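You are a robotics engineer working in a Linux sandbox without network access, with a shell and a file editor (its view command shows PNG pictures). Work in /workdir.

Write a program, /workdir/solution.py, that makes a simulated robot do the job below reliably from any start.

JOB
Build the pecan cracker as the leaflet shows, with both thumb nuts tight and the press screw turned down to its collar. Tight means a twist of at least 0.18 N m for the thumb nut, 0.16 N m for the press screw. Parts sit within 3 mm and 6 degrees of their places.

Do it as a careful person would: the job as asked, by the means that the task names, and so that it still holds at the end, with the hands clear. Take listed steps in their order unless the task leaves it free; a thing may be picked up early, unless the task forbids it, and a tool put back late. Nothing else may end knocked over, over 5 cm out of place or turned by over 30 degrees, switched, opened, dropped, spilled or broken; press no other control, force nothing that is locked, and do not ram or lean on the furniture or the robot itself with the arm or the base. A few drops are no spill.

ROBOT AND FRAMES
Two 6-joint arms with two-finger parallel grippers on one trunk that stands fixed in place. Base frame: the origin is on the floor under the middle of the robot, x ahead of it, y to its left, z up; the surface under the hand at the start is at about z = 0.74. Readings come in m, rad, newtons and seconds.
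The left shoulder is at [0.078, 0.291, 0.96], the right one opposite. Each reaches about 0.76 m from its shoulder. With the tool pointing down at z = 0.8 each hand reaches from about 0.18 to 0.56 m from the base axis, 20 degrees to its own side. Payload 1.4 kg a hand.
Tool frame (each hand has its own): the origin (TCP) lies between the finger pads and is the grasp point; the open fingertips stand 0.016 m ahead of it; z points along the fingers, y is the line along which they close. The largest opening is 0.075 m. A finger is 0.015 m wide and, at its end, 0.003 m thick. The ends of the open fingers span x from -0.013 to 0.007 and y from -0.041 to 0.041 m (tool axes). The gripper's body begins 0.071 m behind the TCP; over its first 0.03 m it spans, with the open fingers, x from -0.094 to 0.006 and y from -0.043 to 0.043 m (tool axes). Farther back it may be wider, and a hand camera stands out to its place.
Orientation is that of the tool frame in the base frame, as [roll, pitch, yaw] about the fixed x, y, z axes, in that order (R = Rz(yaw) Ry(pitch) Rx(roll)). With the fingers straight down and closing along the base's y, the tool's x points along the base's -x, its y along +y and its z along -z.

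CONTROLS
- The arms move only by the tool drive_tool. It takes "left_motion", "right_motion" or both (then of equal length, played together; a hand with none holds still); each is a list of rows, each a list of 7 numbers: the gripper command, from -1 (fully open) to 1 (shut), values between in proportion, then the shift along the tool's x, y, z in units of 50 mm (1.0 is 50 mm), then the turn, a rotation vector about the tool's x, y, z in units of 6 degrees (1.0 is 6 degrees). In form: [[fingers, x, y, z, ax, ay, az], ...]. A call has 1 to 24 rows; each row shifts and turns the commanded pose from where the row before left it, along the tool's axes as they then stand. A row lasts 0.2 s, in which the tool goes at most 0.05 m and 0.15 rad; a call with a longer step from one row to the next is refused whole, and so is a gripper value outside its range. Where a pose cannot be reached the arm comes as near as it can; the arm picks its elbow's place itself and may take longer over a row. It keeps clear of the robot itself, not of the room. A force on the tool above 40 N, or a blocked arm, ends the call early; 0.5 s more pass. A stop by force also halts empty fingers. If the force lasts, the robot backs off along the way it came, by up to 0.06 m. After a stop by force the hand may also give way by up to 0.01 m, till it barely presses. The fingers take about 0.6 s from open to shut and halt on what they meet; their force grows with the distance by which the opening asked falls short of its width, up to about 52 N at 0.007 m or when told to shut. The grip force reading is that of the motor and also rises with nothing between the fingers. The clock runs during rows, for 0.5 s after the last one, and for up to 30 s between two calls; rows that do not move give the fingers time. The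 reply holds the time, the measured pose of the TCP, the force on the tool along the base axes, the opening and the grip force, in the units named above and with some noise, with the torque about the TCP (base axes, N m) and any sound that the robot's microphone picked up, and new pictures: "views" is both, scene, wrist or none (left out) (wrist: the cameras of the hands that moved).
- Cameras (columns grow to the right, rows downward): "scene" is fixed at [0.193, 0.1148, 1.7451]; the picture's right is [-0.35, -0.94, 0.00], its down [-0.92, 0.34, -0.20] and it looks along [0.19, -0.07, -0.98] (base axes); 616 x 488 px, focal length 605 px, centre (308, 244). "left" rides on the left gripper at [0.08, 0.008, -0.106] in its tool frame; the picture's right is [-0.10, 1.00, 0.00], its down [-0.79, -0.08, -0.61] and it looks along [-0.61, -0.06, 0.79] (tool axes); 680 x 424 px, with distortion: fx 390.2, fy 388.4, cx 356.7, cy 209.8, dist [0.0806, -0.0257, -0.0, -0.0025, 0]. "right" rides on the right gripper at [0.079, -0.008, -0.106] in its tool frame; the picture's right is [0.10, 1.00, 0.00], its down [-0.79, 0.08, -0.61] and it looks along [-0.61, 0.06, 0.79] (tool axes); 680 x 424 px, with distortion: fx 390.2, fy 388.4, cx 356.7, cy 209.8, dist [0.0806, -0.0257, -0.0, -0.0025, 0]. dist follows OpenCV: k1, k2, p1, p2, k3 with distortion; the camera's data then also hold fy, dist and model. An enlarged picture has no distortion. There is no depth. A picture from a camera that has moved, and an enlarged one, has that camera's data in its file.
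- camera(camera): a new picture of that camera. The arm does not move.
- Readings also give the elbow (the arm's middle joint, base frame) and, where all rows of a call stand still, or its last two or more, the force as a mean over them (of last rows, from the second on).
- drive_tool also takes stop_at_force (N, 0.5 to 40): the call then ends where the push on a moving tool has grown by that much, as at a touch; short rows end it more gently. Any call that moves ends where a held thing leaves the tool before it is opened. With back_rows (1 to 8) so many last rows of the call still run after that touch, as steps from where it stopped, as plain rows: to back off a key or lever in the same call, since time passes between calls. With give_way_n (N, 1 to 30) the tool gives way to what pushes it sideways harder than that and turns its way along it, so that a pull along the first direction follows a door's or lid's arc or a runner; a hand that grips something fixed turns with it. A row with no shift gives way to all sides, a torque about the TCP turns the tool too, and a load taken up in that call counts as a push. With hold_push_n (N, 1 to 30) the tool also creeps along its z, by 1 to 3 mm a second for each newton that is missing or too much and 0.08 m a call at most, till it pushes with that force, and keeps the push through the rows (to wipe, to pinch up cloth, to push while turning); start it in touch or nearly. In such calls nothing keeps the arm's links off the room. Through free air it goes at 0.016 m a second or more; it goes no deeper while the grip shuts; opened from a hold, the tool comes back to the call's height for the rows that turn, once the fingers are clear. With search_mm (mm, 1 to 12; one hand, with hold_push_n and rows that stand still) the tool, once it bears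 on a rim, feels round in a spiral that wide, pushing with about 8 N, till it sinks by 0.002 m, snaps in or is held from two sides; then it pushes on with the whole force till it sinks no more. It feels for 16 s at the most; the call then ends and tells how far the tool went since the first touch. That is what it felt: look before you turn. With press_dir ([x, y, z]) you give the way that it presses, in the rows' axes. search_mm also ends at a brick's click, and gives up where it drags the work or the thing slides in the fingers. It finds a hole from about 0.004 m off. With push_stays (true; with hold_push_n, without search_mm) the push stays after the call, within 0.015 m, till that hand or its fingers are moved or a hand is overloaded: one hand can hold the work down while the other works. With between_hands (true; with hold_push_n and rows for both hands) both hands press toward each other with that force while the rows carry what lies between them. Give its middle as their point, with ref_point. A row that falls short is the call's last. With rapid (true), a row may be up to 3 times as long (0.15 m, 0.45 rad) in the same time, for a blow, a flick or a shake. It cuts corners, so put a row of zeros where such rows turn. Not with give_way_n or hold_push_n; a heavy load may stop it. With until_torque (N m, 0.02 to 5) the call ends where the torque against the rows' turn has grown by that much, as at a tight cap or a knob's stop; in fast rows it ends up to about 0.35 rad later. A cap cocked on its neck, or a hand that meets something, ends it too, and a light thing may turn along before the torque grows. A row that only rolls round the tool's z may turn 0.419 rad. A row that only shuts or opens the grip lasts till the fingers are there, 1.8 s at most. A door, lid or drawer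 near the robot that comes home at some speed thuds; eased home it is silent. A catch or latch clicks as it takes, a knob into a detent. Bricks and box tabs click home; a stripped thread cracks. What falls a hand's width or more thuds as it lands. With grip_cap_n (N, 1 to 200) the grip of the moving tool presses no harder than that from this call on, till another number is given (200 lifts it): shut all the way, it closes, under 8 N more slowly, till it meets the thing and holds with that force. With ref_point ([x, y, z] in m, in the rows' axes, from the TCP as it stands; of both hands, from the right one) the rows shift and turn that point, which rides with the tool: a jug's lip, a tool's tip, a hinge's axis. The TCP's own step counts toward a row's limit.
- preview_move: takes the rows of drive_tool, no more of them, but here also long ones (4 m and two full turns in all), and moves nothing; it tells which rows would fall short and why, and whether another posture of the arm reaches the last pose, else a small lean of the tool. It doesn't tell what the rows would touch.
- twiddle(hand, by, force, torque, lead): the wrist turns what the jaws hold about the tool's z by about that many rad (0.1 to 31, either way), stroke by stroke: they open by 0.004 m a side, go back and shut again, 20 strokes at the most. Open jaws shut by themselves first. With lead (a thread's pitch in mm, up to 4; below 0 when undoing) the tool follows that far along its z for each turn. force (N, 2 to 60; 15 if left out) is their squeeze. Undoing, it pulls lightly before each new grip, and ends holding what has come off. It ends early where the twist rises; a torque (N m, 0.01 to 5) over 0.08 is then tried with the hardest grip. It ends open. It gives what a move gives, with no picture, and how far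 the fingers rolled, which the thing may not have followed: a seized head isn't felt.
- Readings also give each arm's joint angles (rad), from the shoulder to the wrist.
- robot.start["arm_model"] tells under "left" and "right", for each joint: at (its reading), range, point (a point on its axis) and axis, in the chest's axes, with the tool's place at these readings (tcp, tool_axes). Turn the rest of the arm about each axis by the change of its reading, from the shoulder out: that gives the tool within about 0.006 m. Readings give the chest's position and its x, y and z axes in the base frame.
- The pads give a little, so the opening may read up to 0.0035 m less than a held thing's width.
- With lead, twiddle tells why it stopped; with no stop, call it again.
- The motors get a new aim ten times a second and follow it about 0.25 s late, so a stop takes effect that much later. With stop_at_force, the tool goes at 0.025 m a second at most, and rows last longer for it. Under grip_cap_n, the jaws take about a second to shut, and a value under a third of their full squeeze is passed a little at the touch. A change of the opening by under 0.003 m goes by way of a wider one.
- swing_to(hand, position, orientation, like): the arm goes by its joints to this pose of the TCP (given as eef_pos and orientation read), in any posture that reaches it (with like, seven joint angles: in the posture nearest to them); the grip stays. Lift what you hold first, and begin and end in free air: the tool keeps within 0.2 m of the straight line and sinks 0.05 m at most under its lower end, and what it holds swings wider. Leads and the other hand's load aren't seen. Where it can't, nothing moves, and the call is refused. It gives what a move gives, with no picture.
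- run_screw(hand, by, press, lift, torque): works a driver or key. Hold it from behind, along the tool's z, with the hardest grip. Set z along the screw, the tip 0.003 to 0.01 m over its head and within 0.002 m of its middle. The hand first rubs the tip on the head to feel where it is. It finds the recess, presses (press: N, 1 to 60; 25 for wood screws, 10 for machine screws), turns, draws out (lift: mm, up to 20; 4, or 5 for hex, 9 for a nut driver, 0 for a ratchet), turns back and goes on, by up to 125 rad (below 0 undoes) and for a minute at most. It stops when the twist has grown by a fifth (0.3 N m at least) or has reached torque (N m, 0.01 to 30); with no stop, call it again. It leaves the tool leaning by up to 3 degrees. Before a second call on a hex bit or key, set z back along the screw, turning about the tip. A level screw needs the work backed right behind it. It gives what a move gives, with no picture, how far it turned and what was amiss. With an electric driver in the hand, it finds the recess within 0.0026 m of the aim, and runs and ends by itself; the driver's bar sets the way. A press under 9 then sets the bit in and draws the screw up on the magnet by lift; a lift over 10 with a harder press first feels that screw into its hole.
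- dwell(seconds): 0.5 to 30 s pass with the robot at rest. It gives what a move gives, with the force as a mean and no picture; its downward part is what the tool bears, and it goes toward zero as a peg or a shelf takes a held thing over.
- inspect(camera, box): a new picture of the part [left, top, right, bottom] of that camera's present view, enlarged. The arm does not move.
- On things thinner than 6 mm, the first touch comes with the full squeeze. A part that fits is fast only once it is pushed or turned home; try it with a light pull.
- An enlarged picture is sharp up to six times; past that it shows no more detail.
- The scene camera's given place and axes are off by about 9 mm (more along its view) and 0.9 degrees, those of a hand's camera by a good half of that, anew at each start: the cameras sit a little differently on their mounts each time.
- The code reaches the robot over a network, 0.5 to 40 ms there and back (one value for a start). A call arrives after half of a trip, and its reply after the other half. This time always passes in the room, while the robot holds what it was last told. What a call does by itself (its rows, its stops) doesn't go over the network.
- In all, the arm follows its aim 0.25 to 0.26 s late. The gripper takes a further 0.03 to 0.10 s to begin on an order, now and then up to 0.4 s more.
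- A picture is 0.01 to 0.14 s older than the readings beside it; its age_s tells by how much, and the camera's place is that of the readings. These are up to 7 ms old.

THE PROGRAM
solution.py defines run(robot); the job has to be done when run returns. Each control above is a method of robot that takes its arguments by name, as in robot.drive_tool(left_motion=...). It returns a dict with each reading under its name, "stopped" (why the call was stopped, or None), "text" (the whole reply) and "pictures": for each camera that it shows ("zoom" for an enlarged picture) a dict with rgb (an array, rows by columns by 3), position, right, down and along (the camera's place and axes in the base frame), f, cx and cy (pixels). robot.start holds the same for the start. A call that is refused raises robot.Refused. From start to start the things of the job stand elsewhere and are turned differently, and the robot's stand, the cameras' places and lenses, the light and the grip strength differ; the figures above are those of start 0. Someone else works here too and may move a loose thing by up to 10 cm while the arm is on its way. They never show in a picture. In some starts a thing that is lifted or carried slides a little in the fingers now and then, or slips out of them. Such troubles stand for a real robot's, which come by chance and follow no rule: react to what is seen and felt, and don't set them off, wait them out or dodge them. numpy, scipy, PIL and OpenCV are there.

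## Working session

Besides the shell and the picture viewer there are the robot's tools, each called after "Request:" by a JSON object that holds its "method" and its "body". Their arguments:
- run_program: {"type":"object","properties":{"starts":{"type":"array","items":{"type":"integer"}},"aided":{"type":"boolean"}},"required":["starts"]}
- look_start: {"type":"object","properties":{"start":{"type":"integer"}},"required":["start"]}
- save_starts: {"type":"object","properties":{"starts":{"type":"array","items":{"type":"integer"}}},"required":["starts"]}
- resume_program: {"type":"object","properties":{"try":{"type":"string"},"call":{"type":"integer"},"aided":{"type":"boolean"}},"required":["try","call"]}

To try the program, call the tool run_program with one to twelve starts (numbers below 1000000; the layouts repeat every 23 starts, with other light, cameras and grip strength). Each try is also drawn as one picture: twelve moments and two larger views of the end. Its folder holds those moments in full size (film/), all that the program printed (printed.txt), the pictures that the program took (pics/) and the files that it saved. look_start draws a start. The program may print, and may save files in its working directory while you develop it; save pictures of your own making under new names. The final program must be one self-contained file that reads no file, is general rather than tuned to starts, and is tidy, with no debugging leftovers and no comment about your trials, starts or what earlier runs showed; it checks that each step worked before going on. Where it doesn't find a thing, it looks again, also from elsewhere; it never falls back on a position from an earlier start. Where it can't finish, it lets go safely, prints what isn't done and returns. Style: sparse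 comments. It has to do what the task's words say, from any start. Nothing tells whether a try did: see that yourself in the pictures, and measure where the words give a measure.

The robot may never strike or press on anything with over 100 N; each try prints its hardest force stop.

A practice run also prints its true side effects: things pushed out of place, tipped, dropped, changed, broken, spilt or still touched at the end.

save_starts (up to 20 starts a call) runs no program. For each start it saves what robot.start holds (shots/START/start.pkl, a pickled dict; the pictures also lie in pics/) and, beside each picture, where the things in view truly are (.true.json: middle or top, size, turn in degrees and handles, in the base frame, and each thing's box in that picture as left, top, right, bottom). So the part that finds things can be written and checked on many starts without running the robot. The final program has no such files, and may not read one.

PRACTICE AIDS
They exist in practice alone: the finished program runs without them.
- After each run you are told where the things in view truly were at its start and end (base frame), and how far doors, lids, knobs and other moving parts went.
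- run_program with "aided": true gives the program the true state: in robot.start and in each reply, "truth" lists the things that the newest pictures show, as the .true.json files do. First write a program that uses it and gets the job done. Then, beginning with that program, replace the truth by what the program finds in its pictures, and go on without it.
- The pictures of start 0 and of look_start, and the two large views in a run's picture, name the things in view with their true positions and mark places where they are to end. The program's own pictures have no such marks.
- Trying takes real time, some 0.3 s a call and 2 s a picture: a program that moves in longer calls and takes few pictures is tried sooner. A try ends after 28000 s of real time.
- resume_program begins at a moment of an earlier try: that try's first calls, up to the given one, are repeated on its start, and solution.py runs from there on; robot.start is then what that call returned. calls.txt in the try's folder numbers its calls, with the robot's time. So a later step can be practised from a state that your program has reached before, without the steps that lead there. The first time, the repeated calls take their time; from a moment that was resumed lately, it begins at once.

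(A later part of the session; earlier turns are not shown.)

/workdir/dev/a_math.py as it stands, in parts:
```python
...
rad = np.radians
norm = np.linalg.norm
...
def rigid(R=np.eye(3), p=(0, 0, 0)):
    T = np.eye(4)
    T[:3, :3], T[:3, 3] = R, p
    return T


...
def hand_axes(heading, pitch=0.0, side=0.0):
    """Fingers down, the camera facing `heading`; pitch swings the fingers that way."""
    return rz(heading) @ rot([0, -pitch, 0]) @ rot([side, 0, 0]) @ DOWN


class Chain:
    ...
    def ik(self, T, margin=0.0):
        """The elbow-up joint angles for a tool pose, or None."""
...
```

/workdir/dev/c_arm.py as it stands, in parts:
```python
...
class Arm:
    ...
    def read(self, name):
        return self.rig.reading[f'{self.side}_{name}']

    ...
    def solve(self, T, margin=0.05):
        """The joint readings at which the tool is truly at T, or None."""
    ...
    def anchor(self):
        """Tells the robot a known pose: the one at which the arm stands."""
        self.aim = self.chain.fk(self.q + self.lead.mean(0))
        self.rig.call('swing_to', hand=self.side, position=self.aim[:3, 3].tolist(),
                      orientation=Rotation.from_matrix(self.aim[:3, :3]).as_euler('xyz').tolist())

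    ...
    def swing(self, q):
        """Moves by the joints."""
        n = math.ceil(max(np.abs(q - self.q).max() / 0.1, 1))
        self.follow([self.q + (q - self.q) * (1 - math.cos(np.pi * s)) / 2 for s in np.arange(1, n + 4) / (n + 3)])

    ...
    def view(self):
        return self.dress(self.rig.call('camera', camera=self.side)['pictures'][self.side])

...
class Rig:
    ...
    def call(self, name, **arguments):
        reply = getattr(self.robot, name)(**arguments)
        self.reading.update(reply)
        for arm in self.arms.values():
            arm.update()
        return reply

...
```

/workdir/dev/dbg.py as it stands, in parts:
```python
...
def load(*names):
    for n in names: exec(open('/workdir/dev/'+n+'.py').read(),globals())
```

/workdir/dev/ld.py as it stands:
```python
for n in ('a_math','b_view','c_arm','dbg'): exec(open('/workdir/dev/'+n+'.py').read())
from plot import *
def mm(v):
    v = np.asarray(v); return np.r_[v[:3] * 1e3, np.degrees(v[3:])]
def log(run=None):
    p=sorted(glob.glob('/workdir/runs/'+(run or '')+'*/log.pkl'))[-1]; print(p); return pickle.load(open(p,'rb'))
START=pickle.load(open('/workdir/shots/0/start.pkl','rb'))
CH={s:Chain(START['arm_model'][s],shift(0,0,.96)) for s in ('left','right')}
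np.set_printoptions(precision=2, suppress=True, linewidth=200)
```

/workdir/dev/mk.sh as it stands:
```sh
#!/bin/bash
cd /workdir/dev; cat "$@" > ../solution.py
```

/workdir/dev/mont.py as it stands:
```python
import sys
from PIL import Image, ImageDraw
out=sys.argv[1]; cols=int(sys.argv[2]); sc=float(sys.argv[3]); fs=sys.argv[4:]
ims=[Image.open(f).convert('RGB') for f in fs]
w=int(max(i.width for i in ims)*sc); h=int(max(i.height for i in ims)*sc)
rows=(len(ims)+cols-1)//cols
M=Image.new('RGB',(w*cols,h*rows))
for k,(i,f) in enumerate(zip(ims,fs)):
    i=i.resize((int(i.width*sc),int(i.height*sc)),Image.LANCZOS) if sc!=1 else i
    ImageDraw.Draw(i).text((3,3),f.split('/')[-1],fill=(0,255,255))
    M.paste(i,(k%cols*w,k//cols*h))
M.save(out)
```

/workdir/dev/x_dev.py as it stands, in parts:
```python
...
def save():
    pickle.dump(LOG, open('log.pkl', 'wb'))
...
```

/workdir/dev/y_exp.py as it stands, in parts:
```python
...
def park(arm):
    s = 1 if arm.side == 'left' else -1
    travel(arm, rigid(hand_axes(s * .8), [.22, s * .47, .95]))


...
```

Request:
{"method": "resume_program", "body": {"try": "018_start3", "call": 215, "aided": true}}

```text
start 3: the program ran to its end; ended at 444 s after 39 calls; force stops 0; side effects: cracker nut is still touched; picture: runs/019_start3/film.png
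truly, at the start (base frame, m): cracker base middle [0.376, -0.011, 0.798], turned -49.0 degrees; anvil cup middle [0.201, 0.083, 0.753], turned 128.0 degrees; cracker bridge middle [0.443, 0.168, 0.752], turned -139.0 degrees; thumb nut middle [0.526, -0.187, 0.748], turned -115.0 degrees; thumb nut middle [0.205, -0.056, 0.748], turned 88.0 degrees; press screw middle [0.217, -0.194, 0.777], turned 120.0 degrees; oak block middle [0.405, -0.24, 0.76], turned -90.0 degrees; cracker leaflet middle [0.639, 0.132, 0.873], turned -87.0 degrees
truly, at the end (base frame, m): cracker base middle [0.376, -0.012, 0.798], turned -49.0 degrees; anvil cup middle [0.201, 0.083, 0.753], turned 128.0 degrees; cracker bridge middle [0.376, -0.012, 0.843], turned -49.0 degrees; thumb nut middle [0.415, -0.057, 0.855], turned 173.0 degrees; thumb nut middle [0.205, -0.056, 0.748], turned 88.0 degrees; press screw middle [0.217, -0.194, 0.777], turned 120.0 degrees; oak block middle [0.405, -0.24, 0.76], turned -90.0 degrees; cracker leaflet middle [0.639, 0.132, 0.873], turned -87.0 degrees; whole pecan middle [0.674, -0.28, 0.754], turned 177.0 degrees; whole pecan middle [0.712, -0.231, 0.754], turned 3.0 degrees; berry sprig middle [0.488, 0.656, 0.786], turned -90.0 degrees; square dish middle [0.705, -0.255, 0.754], turned -90.0 degrees; whole pecan middle [0.698, -0.281, 0.754], turned 177.0 degrees; whole pecan middle [0.735, -0.229, 0.754], turned -3.0 degrees; whole pecan middle [0.721, -0.279, 0.754], turned -177.0 degrees; whole pecan middle [0.742, -0.281, 0.755], turned 175.0 degrees
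)]
0.26 [ 60.76  -2.17 103.57   1.39   0.52 -70.38] lag [-0.79  4.7  -7.31  5.64  0.34  6.88] [-8.1, -6.3, 0.5] [0.22, 0.13, 0.14] 0.0268 53.2 False 2.0 1.2
0.22 [ 60.5   -1.69 103.65   1.16   0.37 -70.61] lag [-0.94  4.29 -6.64  4.99  0.72  8.53] [-8.0, -6.7, 0.5] [0.1, -0.01, 0.44] 0.0268 52.9 False 1.9 1.3
0.18 [ 60.28  -1.56 103.75   1.11   0.17 -71.94] lag [-1.12  4.09 -6.29  4.7   0.22  9.32] [-7.0, -7.2, -0.8] [0.16, 0.23, 0.5] 0.0267 53.2 False 2.3 1.6
0.14 [ 59.7   -1.78 103.96   1.05   0.49 -74.95] lag [-0.97  4.24 -6.44  4.99 -0.37  8.68] [-6.6, -6.1, -0.5] [0.05, 0.12, 0.37] 0.0267 53.5 False 2.4 1.5
0.1 [ 59.66  -1.14 103.62   1.26   0.39 -77.67] lag [-1.04  4.09 -6.28  5.08  0.73  8.18] [-6.6, -5.4, -0.7] [0.09, 0.1, 0.33] 0.0265 52.9 False 2.4 1.6
    [([0.376, -0.012, 0.798], -49.0, 0, [0.74, 0.857]), ([0.415, -0.057, 0.855], -179.0, 0, [0.847, 0.864])]
0.06 [ 59.52  -0.63 103.46   1.2    0.52 -79.49] lag [-1.07  3.93 -6.04  4.86 -0.45  8.63] [-7.5, -6.4, 0.4] [0.08, -0.01, 0.45] 0.0264 53.4 False 2.6 1.6
0.02 [ 59.66  -0.56 103.42   1.26   0.37 -80.89] lag [-1.21  3.83 -5.87  4.77  0.58  9.39] [-7.3, -6.3, 1.0] [0.14, 0.11, 0.54] 0.0264 53.5 False 2.9 1.5
-0.02 [ 59.42  -0.36 103.63   1.16   0.55 -82.63] lag [-1.22  3.76 -5.68  4.67 -0.57  9.91] [-7.4, -5.3, 0.0] [-0.03, -0.07, 0.68] 0.0265 53.0 False 3.0 1.6
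-0.06 [ 59.6   -0.63 103.52   1.4    0.58 -84.36] lag [-1.31  4.08 -6.2   5.21  0.57 10.4 ] [-6.3, -5.3, -0.3] [0.06, 0.21, 0.74] 0.0264 52.6 False 3.1 1.5
-0.1 [ 59.51  -0.49 103.44   1.32   0.7  -86.37] lag [-1.31  3.93 -5.95  5.09 -0.61 10.67] [-7.7, -5.5, -0.7] [-0.02, 0.01, 0.78] 0.0265 52.9 False 2.7 1.6
    [([0.376, -0.012, 0.798], -49.0, 0, [0.74, 0.857]), ([0.415, -0.057, 0.855], 179.0, 0, [0.847, 0.864])]
-0.14 [ 59.82  -0.18 103.48   1.35   0.71 -88.13] lag [-1.34  3.75 -5.65  4.89  0.48 11.17] [-8.0, -6.1, -0.2] [0.14, -0.02, 0.82] 0.0265 52.8 False 2.9 1.6
-0.18 [ 59.69  -0.02 103.51   1.2    0.69 -90.02] lag [-1.38  3.45 -5.14  4.54 -0.21 11.54] [-7.0, -5.9, -0.2] [0.11, -0.07, 0.91] 0.0265 53.2 False 3.1 1.6
-0.22 [ 59.55  -0.28 103.38   1.56   0.92 -92.07] lag [-1.44  3.99 -6.03  5.42  0.21 11.71] [-6.2, -3.7, 0.7] [0.11, 0.03, 0.94] 0.0265 53.2 False 3.2 1.6
-0.26 [ 59.46  -0.1  103.39   1.52   1.04 -94.13] lag [-1.45  3.88 -5.83  5.36 -0.65 11.94] [-8.4, -5.2, 0.3] [0.0, -0.16, 0.95] 0.0266 53.0 False 2.4 1.5
    [([0.376, -0.012, 0.798], -49.0, 0, [0.74, 0.857]), ([0.415, -0.057, 0.855], 173.0, 0, [0.847, 0.864])]
```

```bash
cd /workdir; cut -c1-220 runs/019_start3/printed.txt | head -16
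```

```text
1.5 [ 59.16  -0.81 107.19  -0.16  -0.48  -6.75] lag [ 0.27 -1.99  1.14 -0.99 -0.5  -1.42] [5.5, 4.2, -0.5] [-0.11, 0.0, -0.07] 0.0369 0.0 False 1.9 2.6
width 0.0255 0.0268 18.4
1.25 [ 57.53   0.61 105.62  -0.15  -0.63 -17.55] lag [-0.63  1.35 -1.18  0.64  0.78  2.83] [-5.8, -5.6, -0.2] [0.04, 0.06, 0.28] 0.0268 18.5 False 2.3 1.4
1.0 [ 57.95   0.84 105.51   0.11  -0.52 -32.54] lag [-0.57  1.57 -1.56  1.16 -0.19  2.22] [-6.7, -4.5, 0.0] [-0.08, 0.06, 0.17] 0.0271 20.1 False 2.4 1.6
1.1 [ 60.59  -4.39 106.8    0.12  -0.56 -26.53] lag [ 0.09 -0.16 -2.13  1.63  0.66  1.74] [6.5, 5.4, 0.4] [-0.03, 0.07, -0.02] 0.0372 0.2 False 1.1 1.2
    [([0.376, -0.011, 0.798], -49.0, 0, [0.74, 0.857]), ([0.416, -0.056, 0.855], -171.0, 0, [0.847, 0.864])]
width 0.0245 0.0274 31.3
0.85 [ 59.44  -0.04 105.45   0.84  -0.57 -39.03] lag [-0.65  2.92 -3.9   2.86 -0.84  4.25] [-6.0, -5.1, 0.2] [-0.02, 0.06, 0.18] 0.0268 20.9 False 3.4 2.1
0.6 [ 58.59   0.94 105.43   0.8    0.03 -52.17] lag [-0.73  3.03 -4.03  3.11 -0.36  5.35] [-5.7, -5.7, 0.3] [-0.04, 0.12, 0.34] 0.0268 25.6 False 3.7 2.0
0.7 [ 60.68   1.21 103.03   1.48  -0.36 -46.16] lag [-0.51  3.54 -5.45  4.62  0.45  4.59] [-0.8, -1.4, 0.2] [0.05, 0.04, -0.07] 0.037 0.0 False 1.4 1.2
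    [([0.376, -0.011, 0.798], -49.0, 0, [0.74, 0.857]), ([0.416, -0.057, 0.855], -171.0, 0, [0.847, 0.864])]
width 0.0235 0.0267 32.1
0.45 [ 59.6   -0.35 102.94   1.31  -0.02 -56.65] lag [-1.08  4.17 -6.62  5.   -0.71  9.11] [-6.8, -3.9, 0.0] [-0.07, 0.14, 0.4] 0.0269 33.3 False 2.3 1.5
0.2 [ 59.84  -0.57 102.77   1.47   0.35 -72.33] lag [-0.99  4.2  -6.65  5.34  0.04  7.85] [-7.9, -5.5, -0.1] [0.07, 0.06, 0.2] 0.0269 33.1 False 3.0 1.8
0.3 [ 60.76  -1.92 103.36   1.24   0.48 -70.46] lag [-0.63  4.33 -6.7   5.16  0.51  4.73] [-7.3, -5.1, -1.3] [0.07, 0.0, -0.05] 0.0369 0.1 False 1.4 1.2
    [([0.376, -0.012, 0.798], -49.0, 0, [0.74, 0.857]), ([0.415, -0.057, 0.855], -178.0, 0, [0.847, 0.864])]
```

```bash
cd /workdir/dev; cat > t24.py <<'E'
exec(open('ld.py').read())
L=log('019'); s='right'
for i,e in enumerate(L[:22]):
    q=e['arms'][s]['q']; aim=L[i+1]['arms'][s]['aim']; t=e['r']['text']
    extra=[l for l in t.split('\n') if not l.startswith(('left','right_','clock','chest','right joints'))]
    print(i,e['name'][:5], e['kw'].get('right_motion',[[0]])[0][0].__round__(2), e['r']['clock'], np.degrees(q), np.degrees(CH[s].ik(aim)-q), e['r'][s+'_torque'][2], str(extra)[:100])
E
python3 t24.py
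```

```text
/workdir/runs/019_start3/log.pkl
0 swing 0 394.9 [ 37.1   47.18  63.56  69.39  89.95 -29.77] [ 0.   -0.08 -0.27  0.02  0.02  0.01] 0.0 []
1 drive 0.01 396.2 [ 37.14  47.18  63.53  69.41  89.96 -29.83] [-0.04 -0.08 -0.24 -0.    0.02  0.06] 0.03 []
2 drive 0.01 398.8 [ 40.76  39.76  76.25  63.46  89.58 -80.61] [ 0.25 -1.94  1.04 -0.92 -0.5  -1.44] -0.07 []
3 drive 0.32 400.5 [ 40.76  39.4   77.02  62.45  89.64 -81.4 ] [ 0.26 -1.58  0.27  0.09 -0.56 -0.65] -0.05 []
4 drive 0.32 401.9 [ 40.4   42.11  72.65  64.77  89.87 -69.67] [-0.64  1.41 -1.31  0.72  0.77  2.81] 0.28 []
5 drive 0.32 403.5 [ 39.63  44.28  68.84  66.01  89.75 -55.46] [-0.58  1.64 -1.7   1.25 -0.2   2.2 ] 0.17 []
6 drive 0.01 404.8 [ 39.7   44.2   68.9   65.79  89.69 -55.37] [-0.65  1.72 -1.76  1.47 -0.15  2.11] 0.02 ["right hand out of reach, approached as far as the arm can: row 1 (row 1: the arm can't take that p
7 drive 0.01 406.0 [ 39.93  41.91  72.65  64.5   89.83 -61.67] [ 0.07 -0.09 -2.26  1.71  0.65  1.72] -0.02 []
8 camer 0 406.0 [ 39.93  41.91  72.65  64.5   89.83 -61.67] [ 0.07 -0.09 -2.26  1.71  0.65  1.72] -0.02 ['taken']
9 drive 0.35 407.4 [ 39.88  41.46  73.39  63.19  90.24 -62.11] [ 0.13  0.36 -3.    3.02  0.23  2.16] -0.07 []
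10 drive 0.35 409.5 [ 39.16  44.24  68.88  65.3   89.96 -49.44] [-0.66  2.99 -4.06  2.95 -0.86  4.23] 0.18 []
11 drive 0.35 411.5 [ 38.17  45.99  65.69  66.51  89.53 -37.29] [-0.74  3.11 -4.21  3.2  -0.37  5.33] 0.34 []
12 drive 0.01 413.2 [ 38.26  45.9   65.75  66.37  89.58 -37.41] [-0.83  3.21 -4.26  3.34 -0.42  5.46] 0.0 ["right hand out of reach, approached as far as the arm can: row 1 (row 1: the arm can't take that p
13 drive 0.01 414.4 [ 38.9   44.79  68.34  64.46  90.21 -43.08] [-0.52  3.62 -5.62  4.71  0.44  4.57] -0.07 []
14 camer 0 414.4 [ 38.9   44.79  68.34  64.46  90.21 -43.08] [-0.52  3.62 -5.62  4.71  0.44  4.57] -0.07 ['taken']
15 drive 0.37 415.8 [ 38.93  44.78  68.4   64.67  90.12 -43.39] [-0.56  3.63 -5.68  4.5   0.53  4.87] -0.07 []
16 drive 0.37 417.3 [ 37.8   45.72  66.71  65.3   89.82 -33.17] [-1.09  4.26 -6.8   5.1  -0.72  9.09] 0.4 []
17 drive 0.37 419.1 [ 36.44  46.63  65.05  65.73  89.83 -18.86] [-1.01  4.29 -6.85  5.43  0.03  7.82] 0.2 []
18 drive 0.01 420.6 [ 36.52  46.59  65.04  65.56  89.78 -18.64] [-1.09  4.34 -6.84  5.6   0.07  7.6 ] 0.02 []
19 drive 0.01 421.8 [ 36.6   46.21  65.63  65.67  89.58 -20.96] [-0.65  4.42 -6.89  5.25  0.49  4.71] -0.05 []
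20 camer 0 421.8 [ 36.6   46.21  65.63  65.67  89.58 -20.96] [-0.65  4.42 -6.89  5.25  0.49  4.71] -0.05 ['taken']
21 drive 1.0 423.1 [ 36.68  46.22  65.53  65.71  89.79 -21.01] [-0.73  4.41 -6.79  5.21  0.28  4.77] -0.06 []
```

```bash
cd /workdir/dev; python3 - <<'E'
exec(open('ld.py').read())
L=log('019')
for i in (6,12): print([l for l in L[i]['r']['text'].split('\n') if 'reach' in l], L[i]['kw'], L[i]['r']['stopped'])
import io,contextlib
for run in ('010','011','012','013','014','017','018'):
    with contextlib.redirect_stdout(io.StringIO()): L=log(run)
    for i,e in enumerate(L):
        if 'reach' in e['r']['text']: print(run,i,len(list(e['kw'].values())[0]),[l for l in e['r']['text'].split('\n') if 'reach' in l][0][50:300])
E
```

```text
/workdir/runs/019_start3/log.pkl
["right hand out of reach, approached as far as the arm can: row 1 (row 1: the arm can't take that pose from this posture; short by 0.0 m and 0.052 rad)"] {'right_motion': [[0.013333333333333308, 0.0, 0.0, 0.0, 0.0, 0.0, 0.0], [0.013333333333333308, 0.0, 0.0, 0.0, 0.0, 0.0, 0.0], [0.013333333333333308, 0.0, 0.0, 0.0, 0.0, 0.0, 0.0]]} None
["right hand out of reach, approached as far as the arm can: row 1 (row 1: the arm can't take that pose from this posture; short by 0.0 m and 0.052 rad)"] {'right_motion': [[0.013333333333333308, 0.0, 0.0, 0.0, 0.0, 0.0, 0.0], [0.013333333333333308, 0.0, 0.0, 0.0, 0.0, 0.0, 0.0], [0.013333333333333308, 0.0, 0.0, 0.0, 0.0, 0.0, 0.0]]} None
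010 48 9 arm can: row 6 (row 6: the arm would meet the robot's body; short by 0.003 m and 0.105 rad)
010 54 11 arm can: row 10 (row 10: joint 4 at its end (1 is at the shoulder); short by 0.007 m and 0.0 rad)
011 207 9 arm can: row 7 (row 7: the arm would meet the robot's body; short by 0.007 m and 0.0 rad)
012 111 9 arm can: row 5 (row 5: the arm would meet the robot's body; short by 0.012 m and 0.0 rad)
```

```bash
cd /workdir/dev; cat > t25.py <<'E'
exec(open('ld.py').read())
import json
S={'L':np.array([.06,.3]),'R':np.array([.06,-.3])}
for k in range(12):
    th={}
    for f in glob.glob(f'/workdir/shots/{k}/pics/*.true.json'):
        for t in json.load(open(f))['things']: th[(t['name'],tuple(t['centre']))]=t
    b=[t for t in th.values() if t['name']=='cracker base'][0]; c=np.array(b['centre'][:2]); d=.06*np.array([np.cos(rad(b['yaw'])),np.sin(rad(b['yaw']))])
    f=lambda p:'%d/%d'%tuple(round(1e3*norm(np.array(p[:2])-s)) for s in S.values())
    print(k,c,b['yaw'],'mid',f(c),'studs',f(c+d),f(c-d),'|',' '.join(t['name'].split()[1][:3]+' '+f(t['centre']) for t in sorted(th.values(),key=lambda t:t['name']) if t['name'] in('anvil cup','cracker bridge','thumb nut','press screw')))
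E
python3 t25.py
```

```text
0 [0.47 0.1 ] -101.0 mid 458/572 studs 477/524 446/622 | cup 319/521 bri 389/736 scr 377/367 nut 470/242 nut 524/264
1 [0.43 0.04] -81.0 mid 453/500 studs 497/469 413/535 | cup 329/398 bri 310/672 scr 697/566 nut 401/360 nut 593/271
2 [0.45 0.24] 12.0 mid 393/668 studs 450/713 338/625 | cup 470/884 bri 279/751 scr 482/597 nut 475/276 nut 328/519
3 [ 0.38 -0.01] -49.0 mid 443/428 studs 503/431 384/434 | cup 259/408 bri 405/605 scr 518/189 nut 674/480 nut 384/284
4 [0.47 0.05] 50.0 mid 478/536 studs 490/595 473/477 | cup 335/463 bri 336/729 scr 704/544 nut 517/272 nut 380/392
5 [ 0.4  -0.09] 80.0 mid 512/397 studs 476/440 552/359 | cup 361/349 bri 316/547 scr 753/400 nut 403/278 nut 567/501
6 [0.5  0.09] 57.0 mid 487/583 studs 497/641 483/526 | cup 409/436 bri 366/733 scr 637/378 nut 334/462 nut 648/590
7 [0.43 0.14] -44.0 mid 405/572 studs 462/571 349/579 | cup 269/716 bri 430/782 scr 581/463 nut 552/533 nut 499/365
8 [0.51 0.05] -53.0 mid 512/564 studs 568/566 458/568 | cup 408/812 bri 444/756 scr 492/345 nut 576/221 nut 456/412
9 [ 0.41 -0.03] -64.0 mid 485/443 studs 541/436 429/459 | cup 343/352 bri 269/489 scr 616/295 nut 504/260 nut 750/365
10 [0.51 0.03] 155.0 mid 523/560 studs 464/534 583/591 | cup 315/520 bri 406/665 scr 629/531 nut 455/255 nut 439/344
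11 [ 0.39 -0.14] -177.0 mid 551/370 studs 520/315 587/426 | cup 604/743 bri 640/609 scr 753/605 nut 736/352 nut 652/230
```

```bash
cd /workdir/dev; cat > t26.py <<'E'
exec(open('ld.py').read())
c=CH['left']; print(np.degrees(c.limits).T)
def ok(D,z,h,p,m=.06):
    R=hand_axes(h,p); T=rigid(R,np.array([.06+D,.3,z])-R@[0,0,.009]); q=c.ik(T,m)
    return q is not None and q[2]>.4+m
for z,name in ((.863,'nut'),(.905,'screw high'),(.755,'table'),(.805,'screw table')):
    print(name)
    for D in (.25,.3,.4,.45,.48,.5,.52,.54,.56,.58,.6,.62,.64):
        row=[]
        for p in (0,10,15,20,25,30,35,40,45,50):
            hs=[h for h in range(0,130,2)]; n=-1
            for h in hs:
                if not ok(D,z,rad(h),rad(p)): break
                n=h
            row.append('%4d'%n)
        print(D,''.join(row),sep='\t')
E
python3 t26.py
```

```text
[[-148.  -88.    2.  -88.    2. -118.]
 [ 173.  118.  175.   88.  178.  118.]]
nut
0.25	 122 116 112 108 104 100  96  90  86  82
0.3	 122 116 112 108 106 102  98  94  90  86
0.4	 120 114 112 110 106 104 100  98  94  90
0.45	 118 114 112 110 108 104  98  96  92  90
0.48	  -1 114 112 104  98  94  92  90  88  86
0.5	  -1 104  94  90  88  88  86  84  84  82
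0.52	  -1  -1  58  72  78  80  80  80  80  80
0.54	  -1  -1  -1  44  60  66  70  72  74  74
0.56	  -1  -1  -1  -1  40  54  60  64  66  68
0.58	  -1  -1  -1  -1  -1  36  50  56  60  62
0.6	  -1  -1  -1  -1  -1   0  36  46  52  56
0.62	  -1  -1  -1  -1  -1  -1  12  34  44  50
0.64	  -1  -1  -1  -1  -1  -1  -1  14  32  42
screw high
0.25	 122 116 112 108 104 100  96  90  86  82
0.3	 122 116 112 108 106 102  98  94  90  86
0.4	 120 114 112 110 106 104 100  96  92  90
0.45	  -1 114 110 100  96  92  90  88  86  84
0.48	  -1  86  86  86  86  84  84  84  82  82
0.5	  -1  -1  64  74  76  78  78  80  80  78
0.52	  -1  -1  -1  52  64  70  72  74  76  76
0.54	  -1  -1  -1  -1  46  56  64  66  70  70
0.56	  -1  -1  -1  -1  14  42  52  58  62  66
0.58	  -1  -1  -1  -1  -1  20  40  50  56  60
0.6	  -1  -1  -1  -1  -1  -1  22  38  48  52
0.62	  -1  -1  -1  -1  -1  -1  -1  24  38  46
0.64	  -1  -1  -1  -1  -1  -1  -1  -1  24  36
table
0.25	 122 116 112 108 104 100  96  90  -1  -1
0.3	 122 116 112 108 106 102  98  94  90  86
0.4	 120 114 112 110 106 104 100  98  94  90
0.45	 118 114 112 110 108 104 102  98  96  92
0.48	 118 114 112 110 108 106 102 100  96  94
0.5	  -1 114 112 110 108 104 100  96  92  90
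0.52	  -1 114 112 102  96  92  90  88  86  84
0.54	  -1  -1  64  76  78  80  80  80  80  78
0.56	  -1  -1  -1  48  62  68  70  72  72  74
0.58	  -1  -1  -1  -1  40  54  60  64  66  68
0.6	  -1  -1  -1  -1  -1  36  48  54  58  62
0.62	  -1  -1  -1  -1  -1  -1  34  44  50  54
0.64	  -1  -1  -1  -1  -1  -1  -1  30  40  46
screw table
0.25	 122 116 112 108 104 100  96  90  -1  -1
0.3	 122 116 112 108 106 102  98  94  90  86
0.4	 120 114 112 110 106 104 100  98  94  90
0.45	 118 114 112 110 108 104 102  98  96  92
0.48	 118 114 112 110 108 106 100  96  94  90
0.5	  -1 114 112 110 102  98  94  92  90  88
0.52	  -1 114  96  92  90  88  86  86  84  84
0.54	  -1  -1  42  66  72  76  76  78  78  78
0.56	  -1  -1  -1  34  54  62  68  70  72  72
0.58	  -1  -1  -1  -1  32  48  56  62  64  66
0.6	  -1  -1  -1  -1  -1  30  44  52  56  60
0.62	  -1  -1  -1  -1  -1  -1  28  42  48  54
0.64	  -1  -1  -1  -1  -1  -1  -1  28  38  46
```

```bash
cd /workdir/dev; cat > e13.py <<'E'

def run(robot):
    try:
        rig = Rig(robot)
        for a in rig.arms.values():
            a.anchor(); park(a)
        rig.call('camera', camera='scene')
        for side, s in (('left', 1), ('right', -1)):
            a = rig.arms[side]
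            for x, y, h in ((.33, .3, 0), (.33, .08, -.2), (.3, .1, -1.9)):
                a.swing(a.solve(rigid(hand_axes(s * h, -.2), [x, s * y, 1.0]))); a.view()
            park(a)
    finally:
        save()
E
./mk.sh a_math.py b_view.py c_arm.py x_dev.py y_exp.py e13.py; python3 - <<'E'
exec(open('ld.py').read())
for s,side in((1,'left'),(-1,'right')):
  for x, y, h in ((.33, .3, 0), (.33, .08, -.2), (.3, .1, -1.9)): print(CH[side].ik(rigid(hand_axes(s*h,-.2),[x,s*y,1.]),.1))
E
```

```text
None
None
None
None
None
None
```

```bash
cd /workdir/dev; sed -i 's/((.33, .3, 0), (.33, .08, -.2), (.3, .1, -1.9))/((.27, .3, 0), (.26, .1, -.3), (.33, .2, -2.0))/; s/hand_axes(s \* h, -.2), \[x, s \* y, 1.0\]/hand_axes(s * h, -.05), [x, s * y, .98]/' e13.py; python3 - <<'E'
exec(open('ld.py').read())
for s,side in((1,'left'),(-1,'right')):
  for x, y, h in ((.27, .3, 0), (.26, .1, -.3), (.33, .2, -2.0)): print(CH[side].ik(rigid(hand_axes(s*h,-.05),[x,s*y,.98]),.1))
c=CH['left']
for p in (-.3,-.2,-.1,0,.1,.2,.3):
    print(p,[max([0]+[z for z in np.arange(.9,1.3,.01).round(2) if c.ik(rigid(hand_axes(0,p),[.06+D,.3,z]),.08) is not None]) for D in (.15,.2,.25,.3,.35,.4,.45)])
E
```

```text
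[ 0.   -0.02  1.86  1.36  1.57  0.  ]
[0.71 0.23 1.57 1.38 1.55 0.41]
[ 0.54  0.06  1.77  1.31  1.62 -1.46]
[-0.   -0.02  1.86  1.36  1.57 -0.  ]
[0.71 0.23 1.57 1.38 1.55 0.41]
[ 0.54  0.06  1.77  1.31  1.62 -1.46]
-0.3 [np.float64(0.96), np.float64(0.95), np.float64(0.94), np.float64(0.92), 0, 0, 0]
-0.2 [np.float64(0.97), np.float64(0.97), np.float64(0.96), np.float64(0.94), np.float64(0.91), 0, 0]
-0.1 [np.float64(0.98), np.float64(0.99), np.float64(0.99), np.float64(0.97), np.float64(0.95), np.float64(0.9), 0]
0 [np.float64(1.0), np.float64(1.01), np.float64(1.01), np.float64(1.0), np.float64(0.98), np.float64(0.95), 0]
0.1 [np.float64(1.01), np.float64(1.03), np.float64(1.03), np.float64(1.03), np.float64(1.01), np.float64(0.98), np.float64(0.94)]
0.2 [np.float64(1.03), np.float64(1.05), np.float64(1.05), np.float64(1.05), np.float64(1.04), np.float64(1.02), np.float64(0.98)]
0.3 [np.float64(1.05), np.float64(1.07), np.float64(1.08), np.float64(1.08), np.float64(1.07), np.float64(1.05), np.float64(1.02)]
```

```bash
cd /workdir/dev; ./mk.sh a_math.py b_view.py c_arm.py x_dev.py y_exp.py e13.py
```

```text
(no output)
```

Request:
{"method": "run_program", "body": {"starts": [0,1,2,4,5,6,7,8,10,11], "aided": true}}

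```text
start 0: the program ran to its end; ended at 49 s after 21 calls; force stops 0; side effects: none; picture: runs/020_start0/film.png
truly, at the start (base frame, m): cracker base middle [0.471, 0.098, 0.798], turned -101.0 degrees; anvil cup middle [0.337, 0.141, 0.753], turned 105.0 degrees; cracker bridge middle [0.448, 0.326, 0.752], turned 106.0 degrees; thumb nut middle [0.237, -0.135, 0.748], turned -167.0 degrees; thumb nut middle [0.29, -0.171, 0.748], turned -50.0 degrees; press screw middle [0.28, -0.006, 0.777], turned 147.0 degrees; oak block middle [0.405, -0.19, 0.76], turned -90.0 degrees; cracker leaflet middle [0.709, 0.162, 0.873], turned -96.0 degrees
truly, at the end (base frame, m): cracker base middle [0.471, 0.098, 0.798], turned -101.0 degrees; anvil cup middle [0.337, 0.141, 0.753], turned 105.0 degrees; cracker bridge middle [0.448, 0.326, 0.752], turned 106.0 degrees; thumb nut middle [0.237, -0.135, 0.748], turned -167.0 degrees; thumb nut middle [0.29, -0.171, 0.748], turned -50.0 degrees; press screw middle [0.28, -0.006, 0.777], turned 147.0 degrees; oak block middle [0.405, -0.19, 0.76], turned -90.0 degrees

start 1: the program ran to its end; ended at 48 s after 21 calls; force stops 0; side effects: none; picture: runs/020_start1/film.png
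truly, at the start (base frame, m): cracker base middle [0.429, 0.037, 0.798], turned -81.0 degrees; anvil cup middle [0.264, 0.042, 0.753], turned -116.0 degrees; cracker bridge middle [0.37, 0.296, 0.752], turned 139.0 degrees; thumb nut middle [0.294, -0.026, 0.748], turned -89.0 degrees; thumb nut middle [0.322, -0.232, 0.748], turned 67.0 degrees; press screw middle [0.602, -0.138, 0.777], turned 137.0 degrees; oak block middle [0.455, -0.24, 0.76], turned -90.0 degrees; cracker leaflet middle [0.655, 0.137, 0.873], turned -98.0 degrees
truly, at the end (base frame, m): cracker base middle [0.429, 0.037, 0.798], turned -81.0 degrees; anvil cup middle [0.264, 0.042, 0.753], turned -116.0 degrees; thumb nut middle [0.294, -0.026, 0.748], turned -89.0 degrees; press screw middle [0.602, -0.138, 0.777], turned 137.0 degrees; oak block middle [0.455, -0.24, 0.76], turned -90.0 degrees

start 2: the program ran to its end; ended at 48 s after 21 calls; force stops 0; side effects: none; picture: runs/020_start2/film.png
truly, at the start (base frame, m): cracker base middle [0.449, 0.243, 0.798], turned 12.0 degrees; anvil cup middle [0.499, 0.467, 0.753], turned -67.0 degrees; cracker bridge middle [0.319, 0.405, 0.752], turned 2.0 degrees; thumb nut middle [0.273, -0.125, 0.748], turned 2.0 degrees; thumb nut middle [0.343, 0.135, 0.748], turned 100.0 degrees; press screw middle [0.5, 0.104, 0.777], turned -18.0 degrees; oak block middle [0.455, -0.09, 0.76], turned -90.0 degrees
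truly, at the end (base frame, m): cracker base middle [0.449, 0.243, 0.798], turned 12.0 degrees; anvil cup middle [0.499, 0.467, 0.753], turned -67.0 degrees; cracker bridge middle [0.319, 0.405, 0.752], turned 2.0 degrees; thumb nut middle [0.273, -0.125, 0.748], turned 2.0 degrees; thumb nut middle [0.343, 0.135, 0.748], turned 100.0 degrees; press screw middle [0.5, 0.104, 0.777], turned -18.0 degrees

start 4: the program ran to its end; ended at 49 s after 21 calls; force stops 0; side effects: none; picture: runs/020_start4/film.png
truly, at the start (base frame, m): cracker base middle [0.467, 0.049, 0.798], turned 50.0 degrees; anvil cup middle [0.317, 0.085, 0.753], turned 41.0 degrees; cracker bridge middle [0.392, 0.349, 0.752], turned 2.0 degrees; thumb nut middle [0.294, -0.161, 0.748], turned 122.0 degrees; thumb nut middle [0.303, 0.008, 0.748], turned 111.0 degrees; press screw middle [0.587, -0.167, 0.777], turned 9.0 degrees; oak block middle [0.455, -0.19, 0.76], turned -90.0 degrees
truly, at the end (base frame, m): cracker base middle [0.467, 0.049, 0.798], turned 50.0 degrees; anvil cup middle [0.317, 0.085, 0.753], turned 41.0 degrees; cracker bridge middle [0.392, 0.349, 0.752], turned 2.0 degrees; thumb nut middle [0.294, -0.161, 0.748], turned 122.0 degrees; thumb nut middle [0.303, 0.008, 0.748], turned 111.0 degrees; press screw middle [0.587, -0.167, 0.777], turned 9.0 degrees; oak block middle [0.455, -0.19, 0.76], turned -90.0 degrees; berry sprig middle [0.538, 0.706, 0.786], turned -90.0 degrees

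start 5: the program ran to its end; ended at 48 s after 21 calls; force stops 0; side effects: none; picture: runs/020_start5/film.png
truly, at the start (base frame, m): cracker base middle [0.395, -0.087, 0.798], turned 80.0 degrees; anvil cup middle [0.25, -0.007, 0.753], turned 28.0 degrees; cracker bridge middle [0.346, 0.166, 0.752], turned -17.0 degrees; thumb nut middle [0.218, -0.071, 0.748], turned 73.0 degrees; thumb nut middle [0.499, -0.059, 0.748], turned 92.0 degrees; press screw middle [0.458, -0.339, 0.777], turned 47.0 degrees; oak block middle [0.405, -0.24, 0.76], turned -90.0 degrees; whole pecan middle [0.668, -0.229, 0.755], turned -4.0 degrees; whole pecan middle [0.674, -0.281, 0.754], turned 177.0 degrees; whole pecan middle [0.689, -0.231, 0.754], turned 2.0 degrees; whole pecan middle [0.698, -0.281, 0.754], turned 177.0 degrees; square dish middle [0.705, -0.255, 0.754], turned -90.0 degrees; whole pecan middle [0.712, -0.231, 0.754], turned 3.0 degrees; cracker leaflet middle [0.714, 0.05, 0.873], turned -75.0 degrees; whole pecan middle [0.721, -0.279, 0.754], turned -177.0 degrees; whole pecan middle [0.735, -0.229, 0.754], turned -3.0 degrees
truly, at the end (base frame, m): cracker base middle [0.395, -0.087, 0.798], turned 80.0 degrees; anvil cup middle [0.25, -0.007, 0.753], turned 28.0 degrees; cracker bridge middle [0.346, 0.166, 0.752], turned -17.0 degrees; thumb nut middle [0.218, -0.071, 0.748], turned 73.0 degrees; thumb nut middle [0.499, -0.059, 0.748], turned 92.0 degrees; press screw middle [0.458, -0.339, 0.777], turned 47.0 degrees; oak block middle [0.405, -0.24, 0.76], turned -90.0 degrees

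start 6: the program ran to its end; ended at 49 s after 21 calls; force stops 0; side effects: none; picture: runs/020_start6/film.png
truly, at the start (base frame, m): cracker base middle [0.497, 0.086, 0.798], turned 57.0 degrees; anvil cup middle [0.357, 0.019, 0.753], turned 15.0 degrees; cracker bridge middle [0.424, 0.336, 0.752], turned -83.0 degrees; thumb nut middle [0.315, 0.085, 0.748], turned -169.0 degrees; thumb nut middle [0.599, -0.059, 0.748], turned 93.0 degrees; press screw middle [0.429, -0.219, 0.777], turned -178.0 degrees; oak block middle [0.505, -0.14, 0.76], turned -90.0 degrees
truly, at the end (base frame, m): cracker base middle [0.497, 0.086, 0.798], turned 57.0 degrees; anvil cup middle [0.357, 0.019, 0.753], turned 15.0 degrees; cracker bridge middle [0.424, 0.336, 0.752], turned -83.0 degrees; thumb nut middle [0.315, 0.085, 0.748], turned -169.0 degrees; thumb nut middle [0.599, -0.059, 0.748], turned 93.0 degrees; press screw middle [0.429, -0.219, 0.777], turned -178.0 degrees

start 7: the program ran to its end; ended at 46 s after 21 calls; force stops 0; side effects: none; picture: runs/020_start7/film.png
truly, at the start (base frame, m): cracker base middle [0.43, 0.136, 0.798], turned -44.0 degrees; anvil cup middle [0.321, 0.367, 0.753], turned -103.0 degrees; cracker bridge middle [0.486, 0.356, 0.752], turned 13.0 degrees; thumb nut middle [0.512, -0.017, 0.748], turned -163.0 degrees; thumb nut middle [0.363, -0.096, 0.748], turned -58.0 degrees; press screw middle [0.479, -0.102, 0.777], turned -20.0 degrees; oak block middle [0.455, -0.19, 0.76], turned -90.0 degrees
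truly, at the end (base frame, m): cracker base middle [0.43, 0.136, 0.798], turned -44.0 degrees; anvil cup middle [0.321, 0.367, 0.753], turned -103.0 degrees; cracker bridge middle [0.486, 0.356, 0.752], turned 13.0 degrees; thumb nut middle [0.512, -0.017, 0.748], turned -163.0 degrees; thumb nut middle [0.363, -0.096, 0.748], turned -58.0 degrees; press screw middle [0.479, -0.102, 0.777], turned -20.0 degrees; oak block middle [0.455, -0.19, 0.76], turned -90.0 degrees; berry sprig middle [0.538, 0.706, 0.786], turned -90.0 degrees

start 8: the program ran to its end; ended at 48 s after 21 calls; force stops 0; side effects: none; picture: runs/020_start8/film.png
truly, at the start (base frame, m): cracker base middle [0.505, 0.046, 0.798], turned -53.0 degrees; anvil cup middle [0.453, 0.41, 0.753], turned 97.0 degrees; cracker bridge middle [0.504, 0.312, 0.752], turned 0.0 degrees; thumb nut middle [0.272, -0.236, 0.748], turned 123.0 degrees; thumb nut middle [0.373, -0.032, 0.748], turned 140.0 degrees; press screw middle [0.343, -0.102, 0.777], turned 148.0 degrees; oak block middle [0.393, -0.124, 0.76], turned -82.0 degrees
truly, at the end (base frame, m): cracker base middle [0.505, 0.046, 0.798], turned -53.0 degrees; anvil cup middle [0.453, 0.41, 0.753], turned 97.0 degrees; cracker bridge middle [0.504, 0.312, 0.752], turned 0.0 degrees; thumb nut middle [0.272, -0.236, 0.748], turned 123.0 degrees; thumb nut middle [0.373, -0.032, 0.748], turned 140.0 degrees; press screw middle [0.343, -0.102, 0.777], turned 148.0 degrees; oak block middle [0.393, -0.124, 0.76], turned -82.0 degrees; berry sprig middle [0.538, 0.706, 0.786], turned -90.0 degrees

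start 10: the program ran to its end; ended at 48 s after 21 calls; force stops 0; side effects: none; picture: runs/020_start10/film.png
truly, at the start (base frame, m): cracker base middle [0.51, 0.033, 0.798], turned 155.0 degrees; anvil cup middle [0.333, 0.142, 0.753], turned -158.0 degrees; cracker bridge middle [0.46, 0.231, 0.752], turned -130.0 degrees; thumb nut middle [0.239, -0.118, 0.748], turned 75.0 degrees; thumb nut middle [0.309, -0.062, 0.748], turned 56.0 degrees; press screw middle [0.55, -0.095, 0.777], turned 111.0 degrees; oak block middle [0.455, -0.14, 0.76], turned -90.0 degrees; whole pecan middle [0.718, -0.129, 0.755], turned -4.0 degrees
truly, at the end (base frame, m): cracker base middle [0.51, 0.033, 0.798], turned 155.0 degrees; anvil cup middle [0.333, 0.142, 0.753], turned -158.0 degrees; cracker bridge middle [0.46, 0.231, 0.752], turned -130.0 degrees; thumb nut middle [0.239, -0.118, 0.748], turned 75.0 degrees; thumb nut middle [0.309, -0.062, 0.748], turned 56.0 degrees; press screw middle [0.55, -0.095, 0.777], turned 111.0 degrees; oak block middle [0.455, -0.14, 0.76], turned -90.0 degrees

start 11: the program ran to its end; ended at 46 s after 21 calls; force stops 0; side effects: none; picture: runs/020_start11/film.png
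truly, at the start (base frame, m): cracker base middle [0.393, -0.139, 0.798], turned -177.0 degrees; anvil cup middle [0.647, 0.156, 0.753], turned -119.0 degrees; cracker bridge middle [0.607, -0.032, 0.752], turned -58.0 degrees; thumb nut middle [0.409, -0.348, 0.748], turned 18.0 degrees; thumb nut middle [0.29, -0.31, 0.748], turned -112.0 degrees; press screw middle [0.65, -0.168, 0.777], turned -41.0 degrees; oak block middle [0.505, -0.29, 0.76], turned -90.0 degrees; berry sprig middle [0.588, 0.606, 0.786], turned -90.0 degrees
truly, at the end (base frame, m): cracker base middle [0.393, -0.139, 0.798], turned -177.0 degrees; anvil cup middle [0.647, 0.156, 0.753], turned -119.0 degrees; cracker bridge middle [0.607, -0.032, 0.752], turned -58.0 degrees; thumb nut middle [0.409, -0.348, 0.748], turned 18.0 degrees; thumb nut middle [0.29, -0.31, 0.748], turned -112.0 degrees; press screw middle [0.65, -0.168, 0.777], turned -41.0 degrees; oak block middle [0.505, -0.29, 0.76], turned -90.0 degrees; berry sprig middle [0.588, 0.606, 0.786], turned -90.0 degrees
```

```bash
ls /workdir/runs
```

```text
002_start0
003_start0
004_start0
005_start3
005_start9
006_start3
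007_start3
008_start3
009_start3
010_start9
011_start3
012_start3
013_start3
014_start3
015_start3
016_start3
017_start3
018_start3
019_start3
020_start0
020_start1
020_start10
020_start11
020_start2
020_start4
020_start5
020_start6
020_start7
020_start8
```

```bash
cd /workdir/runs; python3 ../dev/mont.py /tmp/m.png 4 0.75 $(for k in 0 1 2 4 5 6 7 8 10 11; do ls 020_start$k/pics/*scene.png | tail -1; done) $(ls 014_start3/pics/*scene.png | tail -1) $(ls 010_start9/pics/*scene.png | sed -n 2p)
```

```text
(no output)
```

View /tmp/m.png

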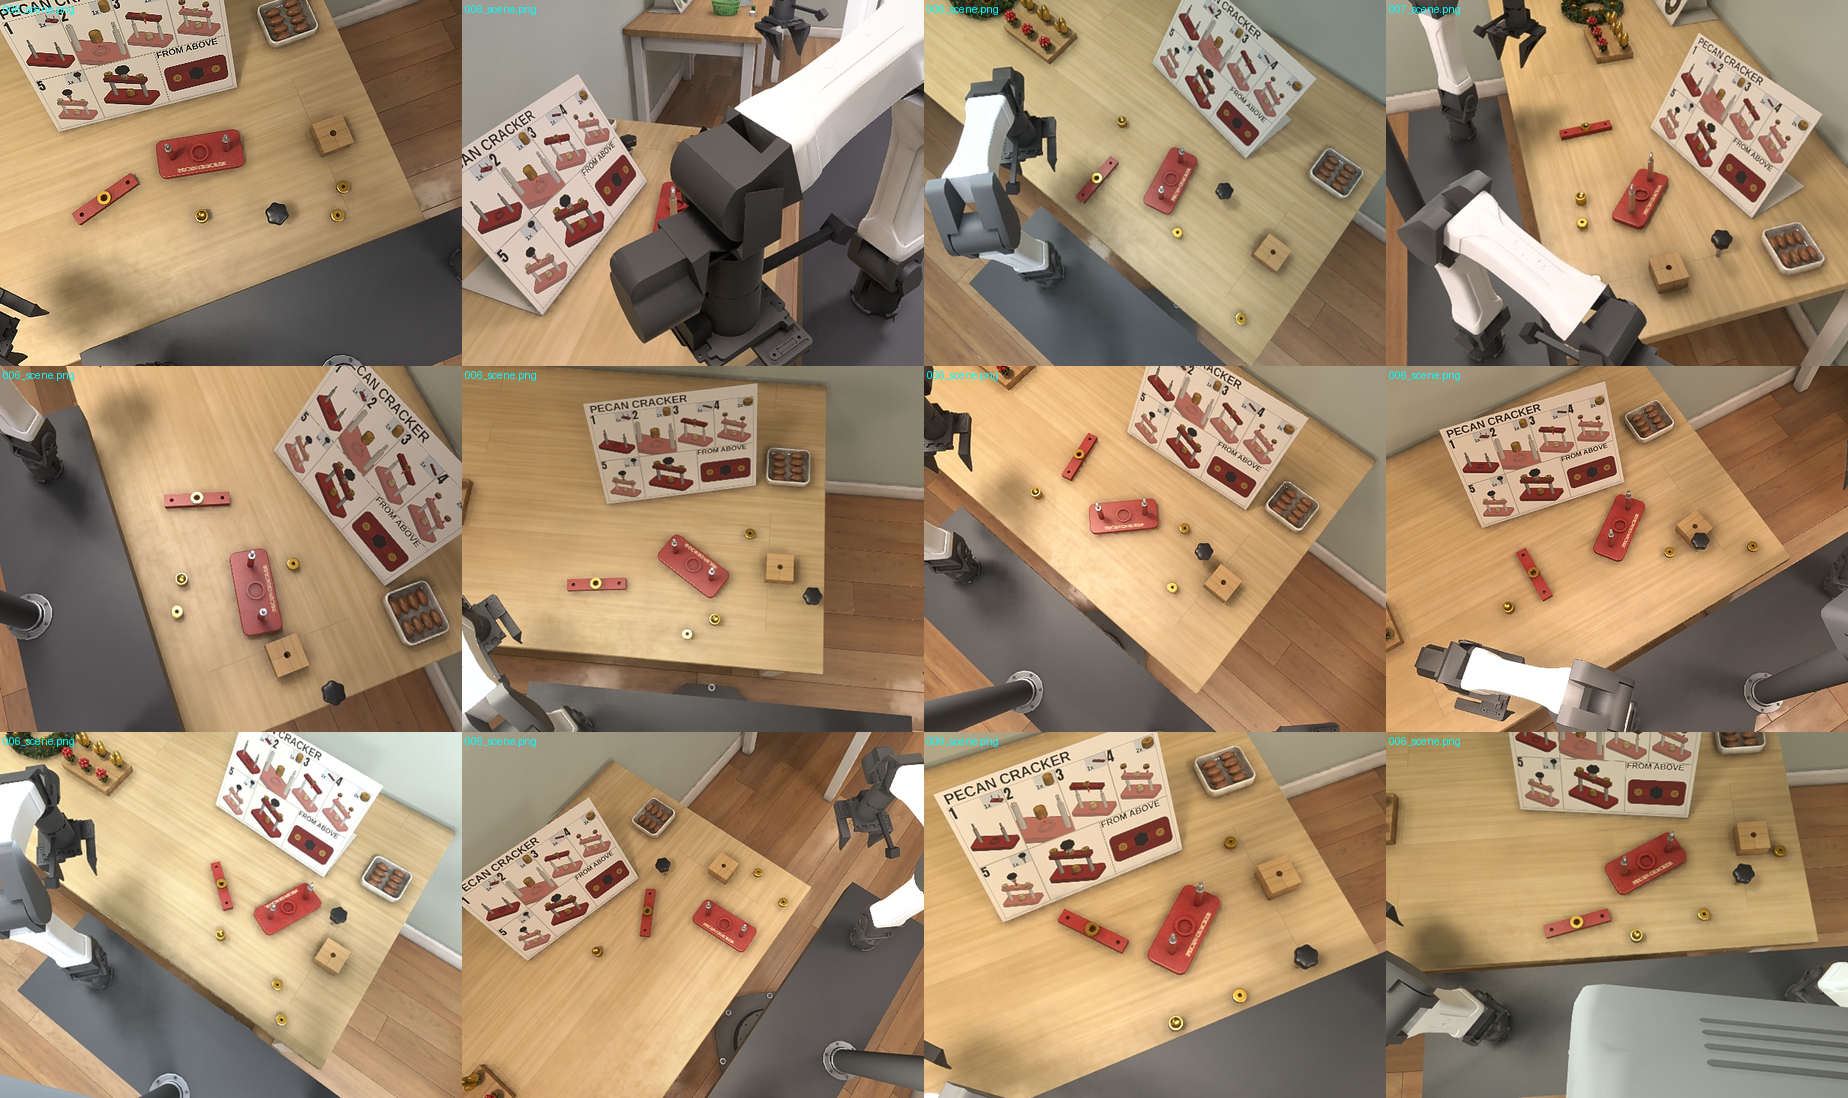

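```bash
cd /workdir/runs; python3 ../dev/mont.py /tmp/m.png 3 0.75 $(for k in 1 11; do ls 020_start$k/pics/*left.png | tail -3;  ls 020_start$k/pics/*right.png | tail -3; done)
```

```text
(no output)
```

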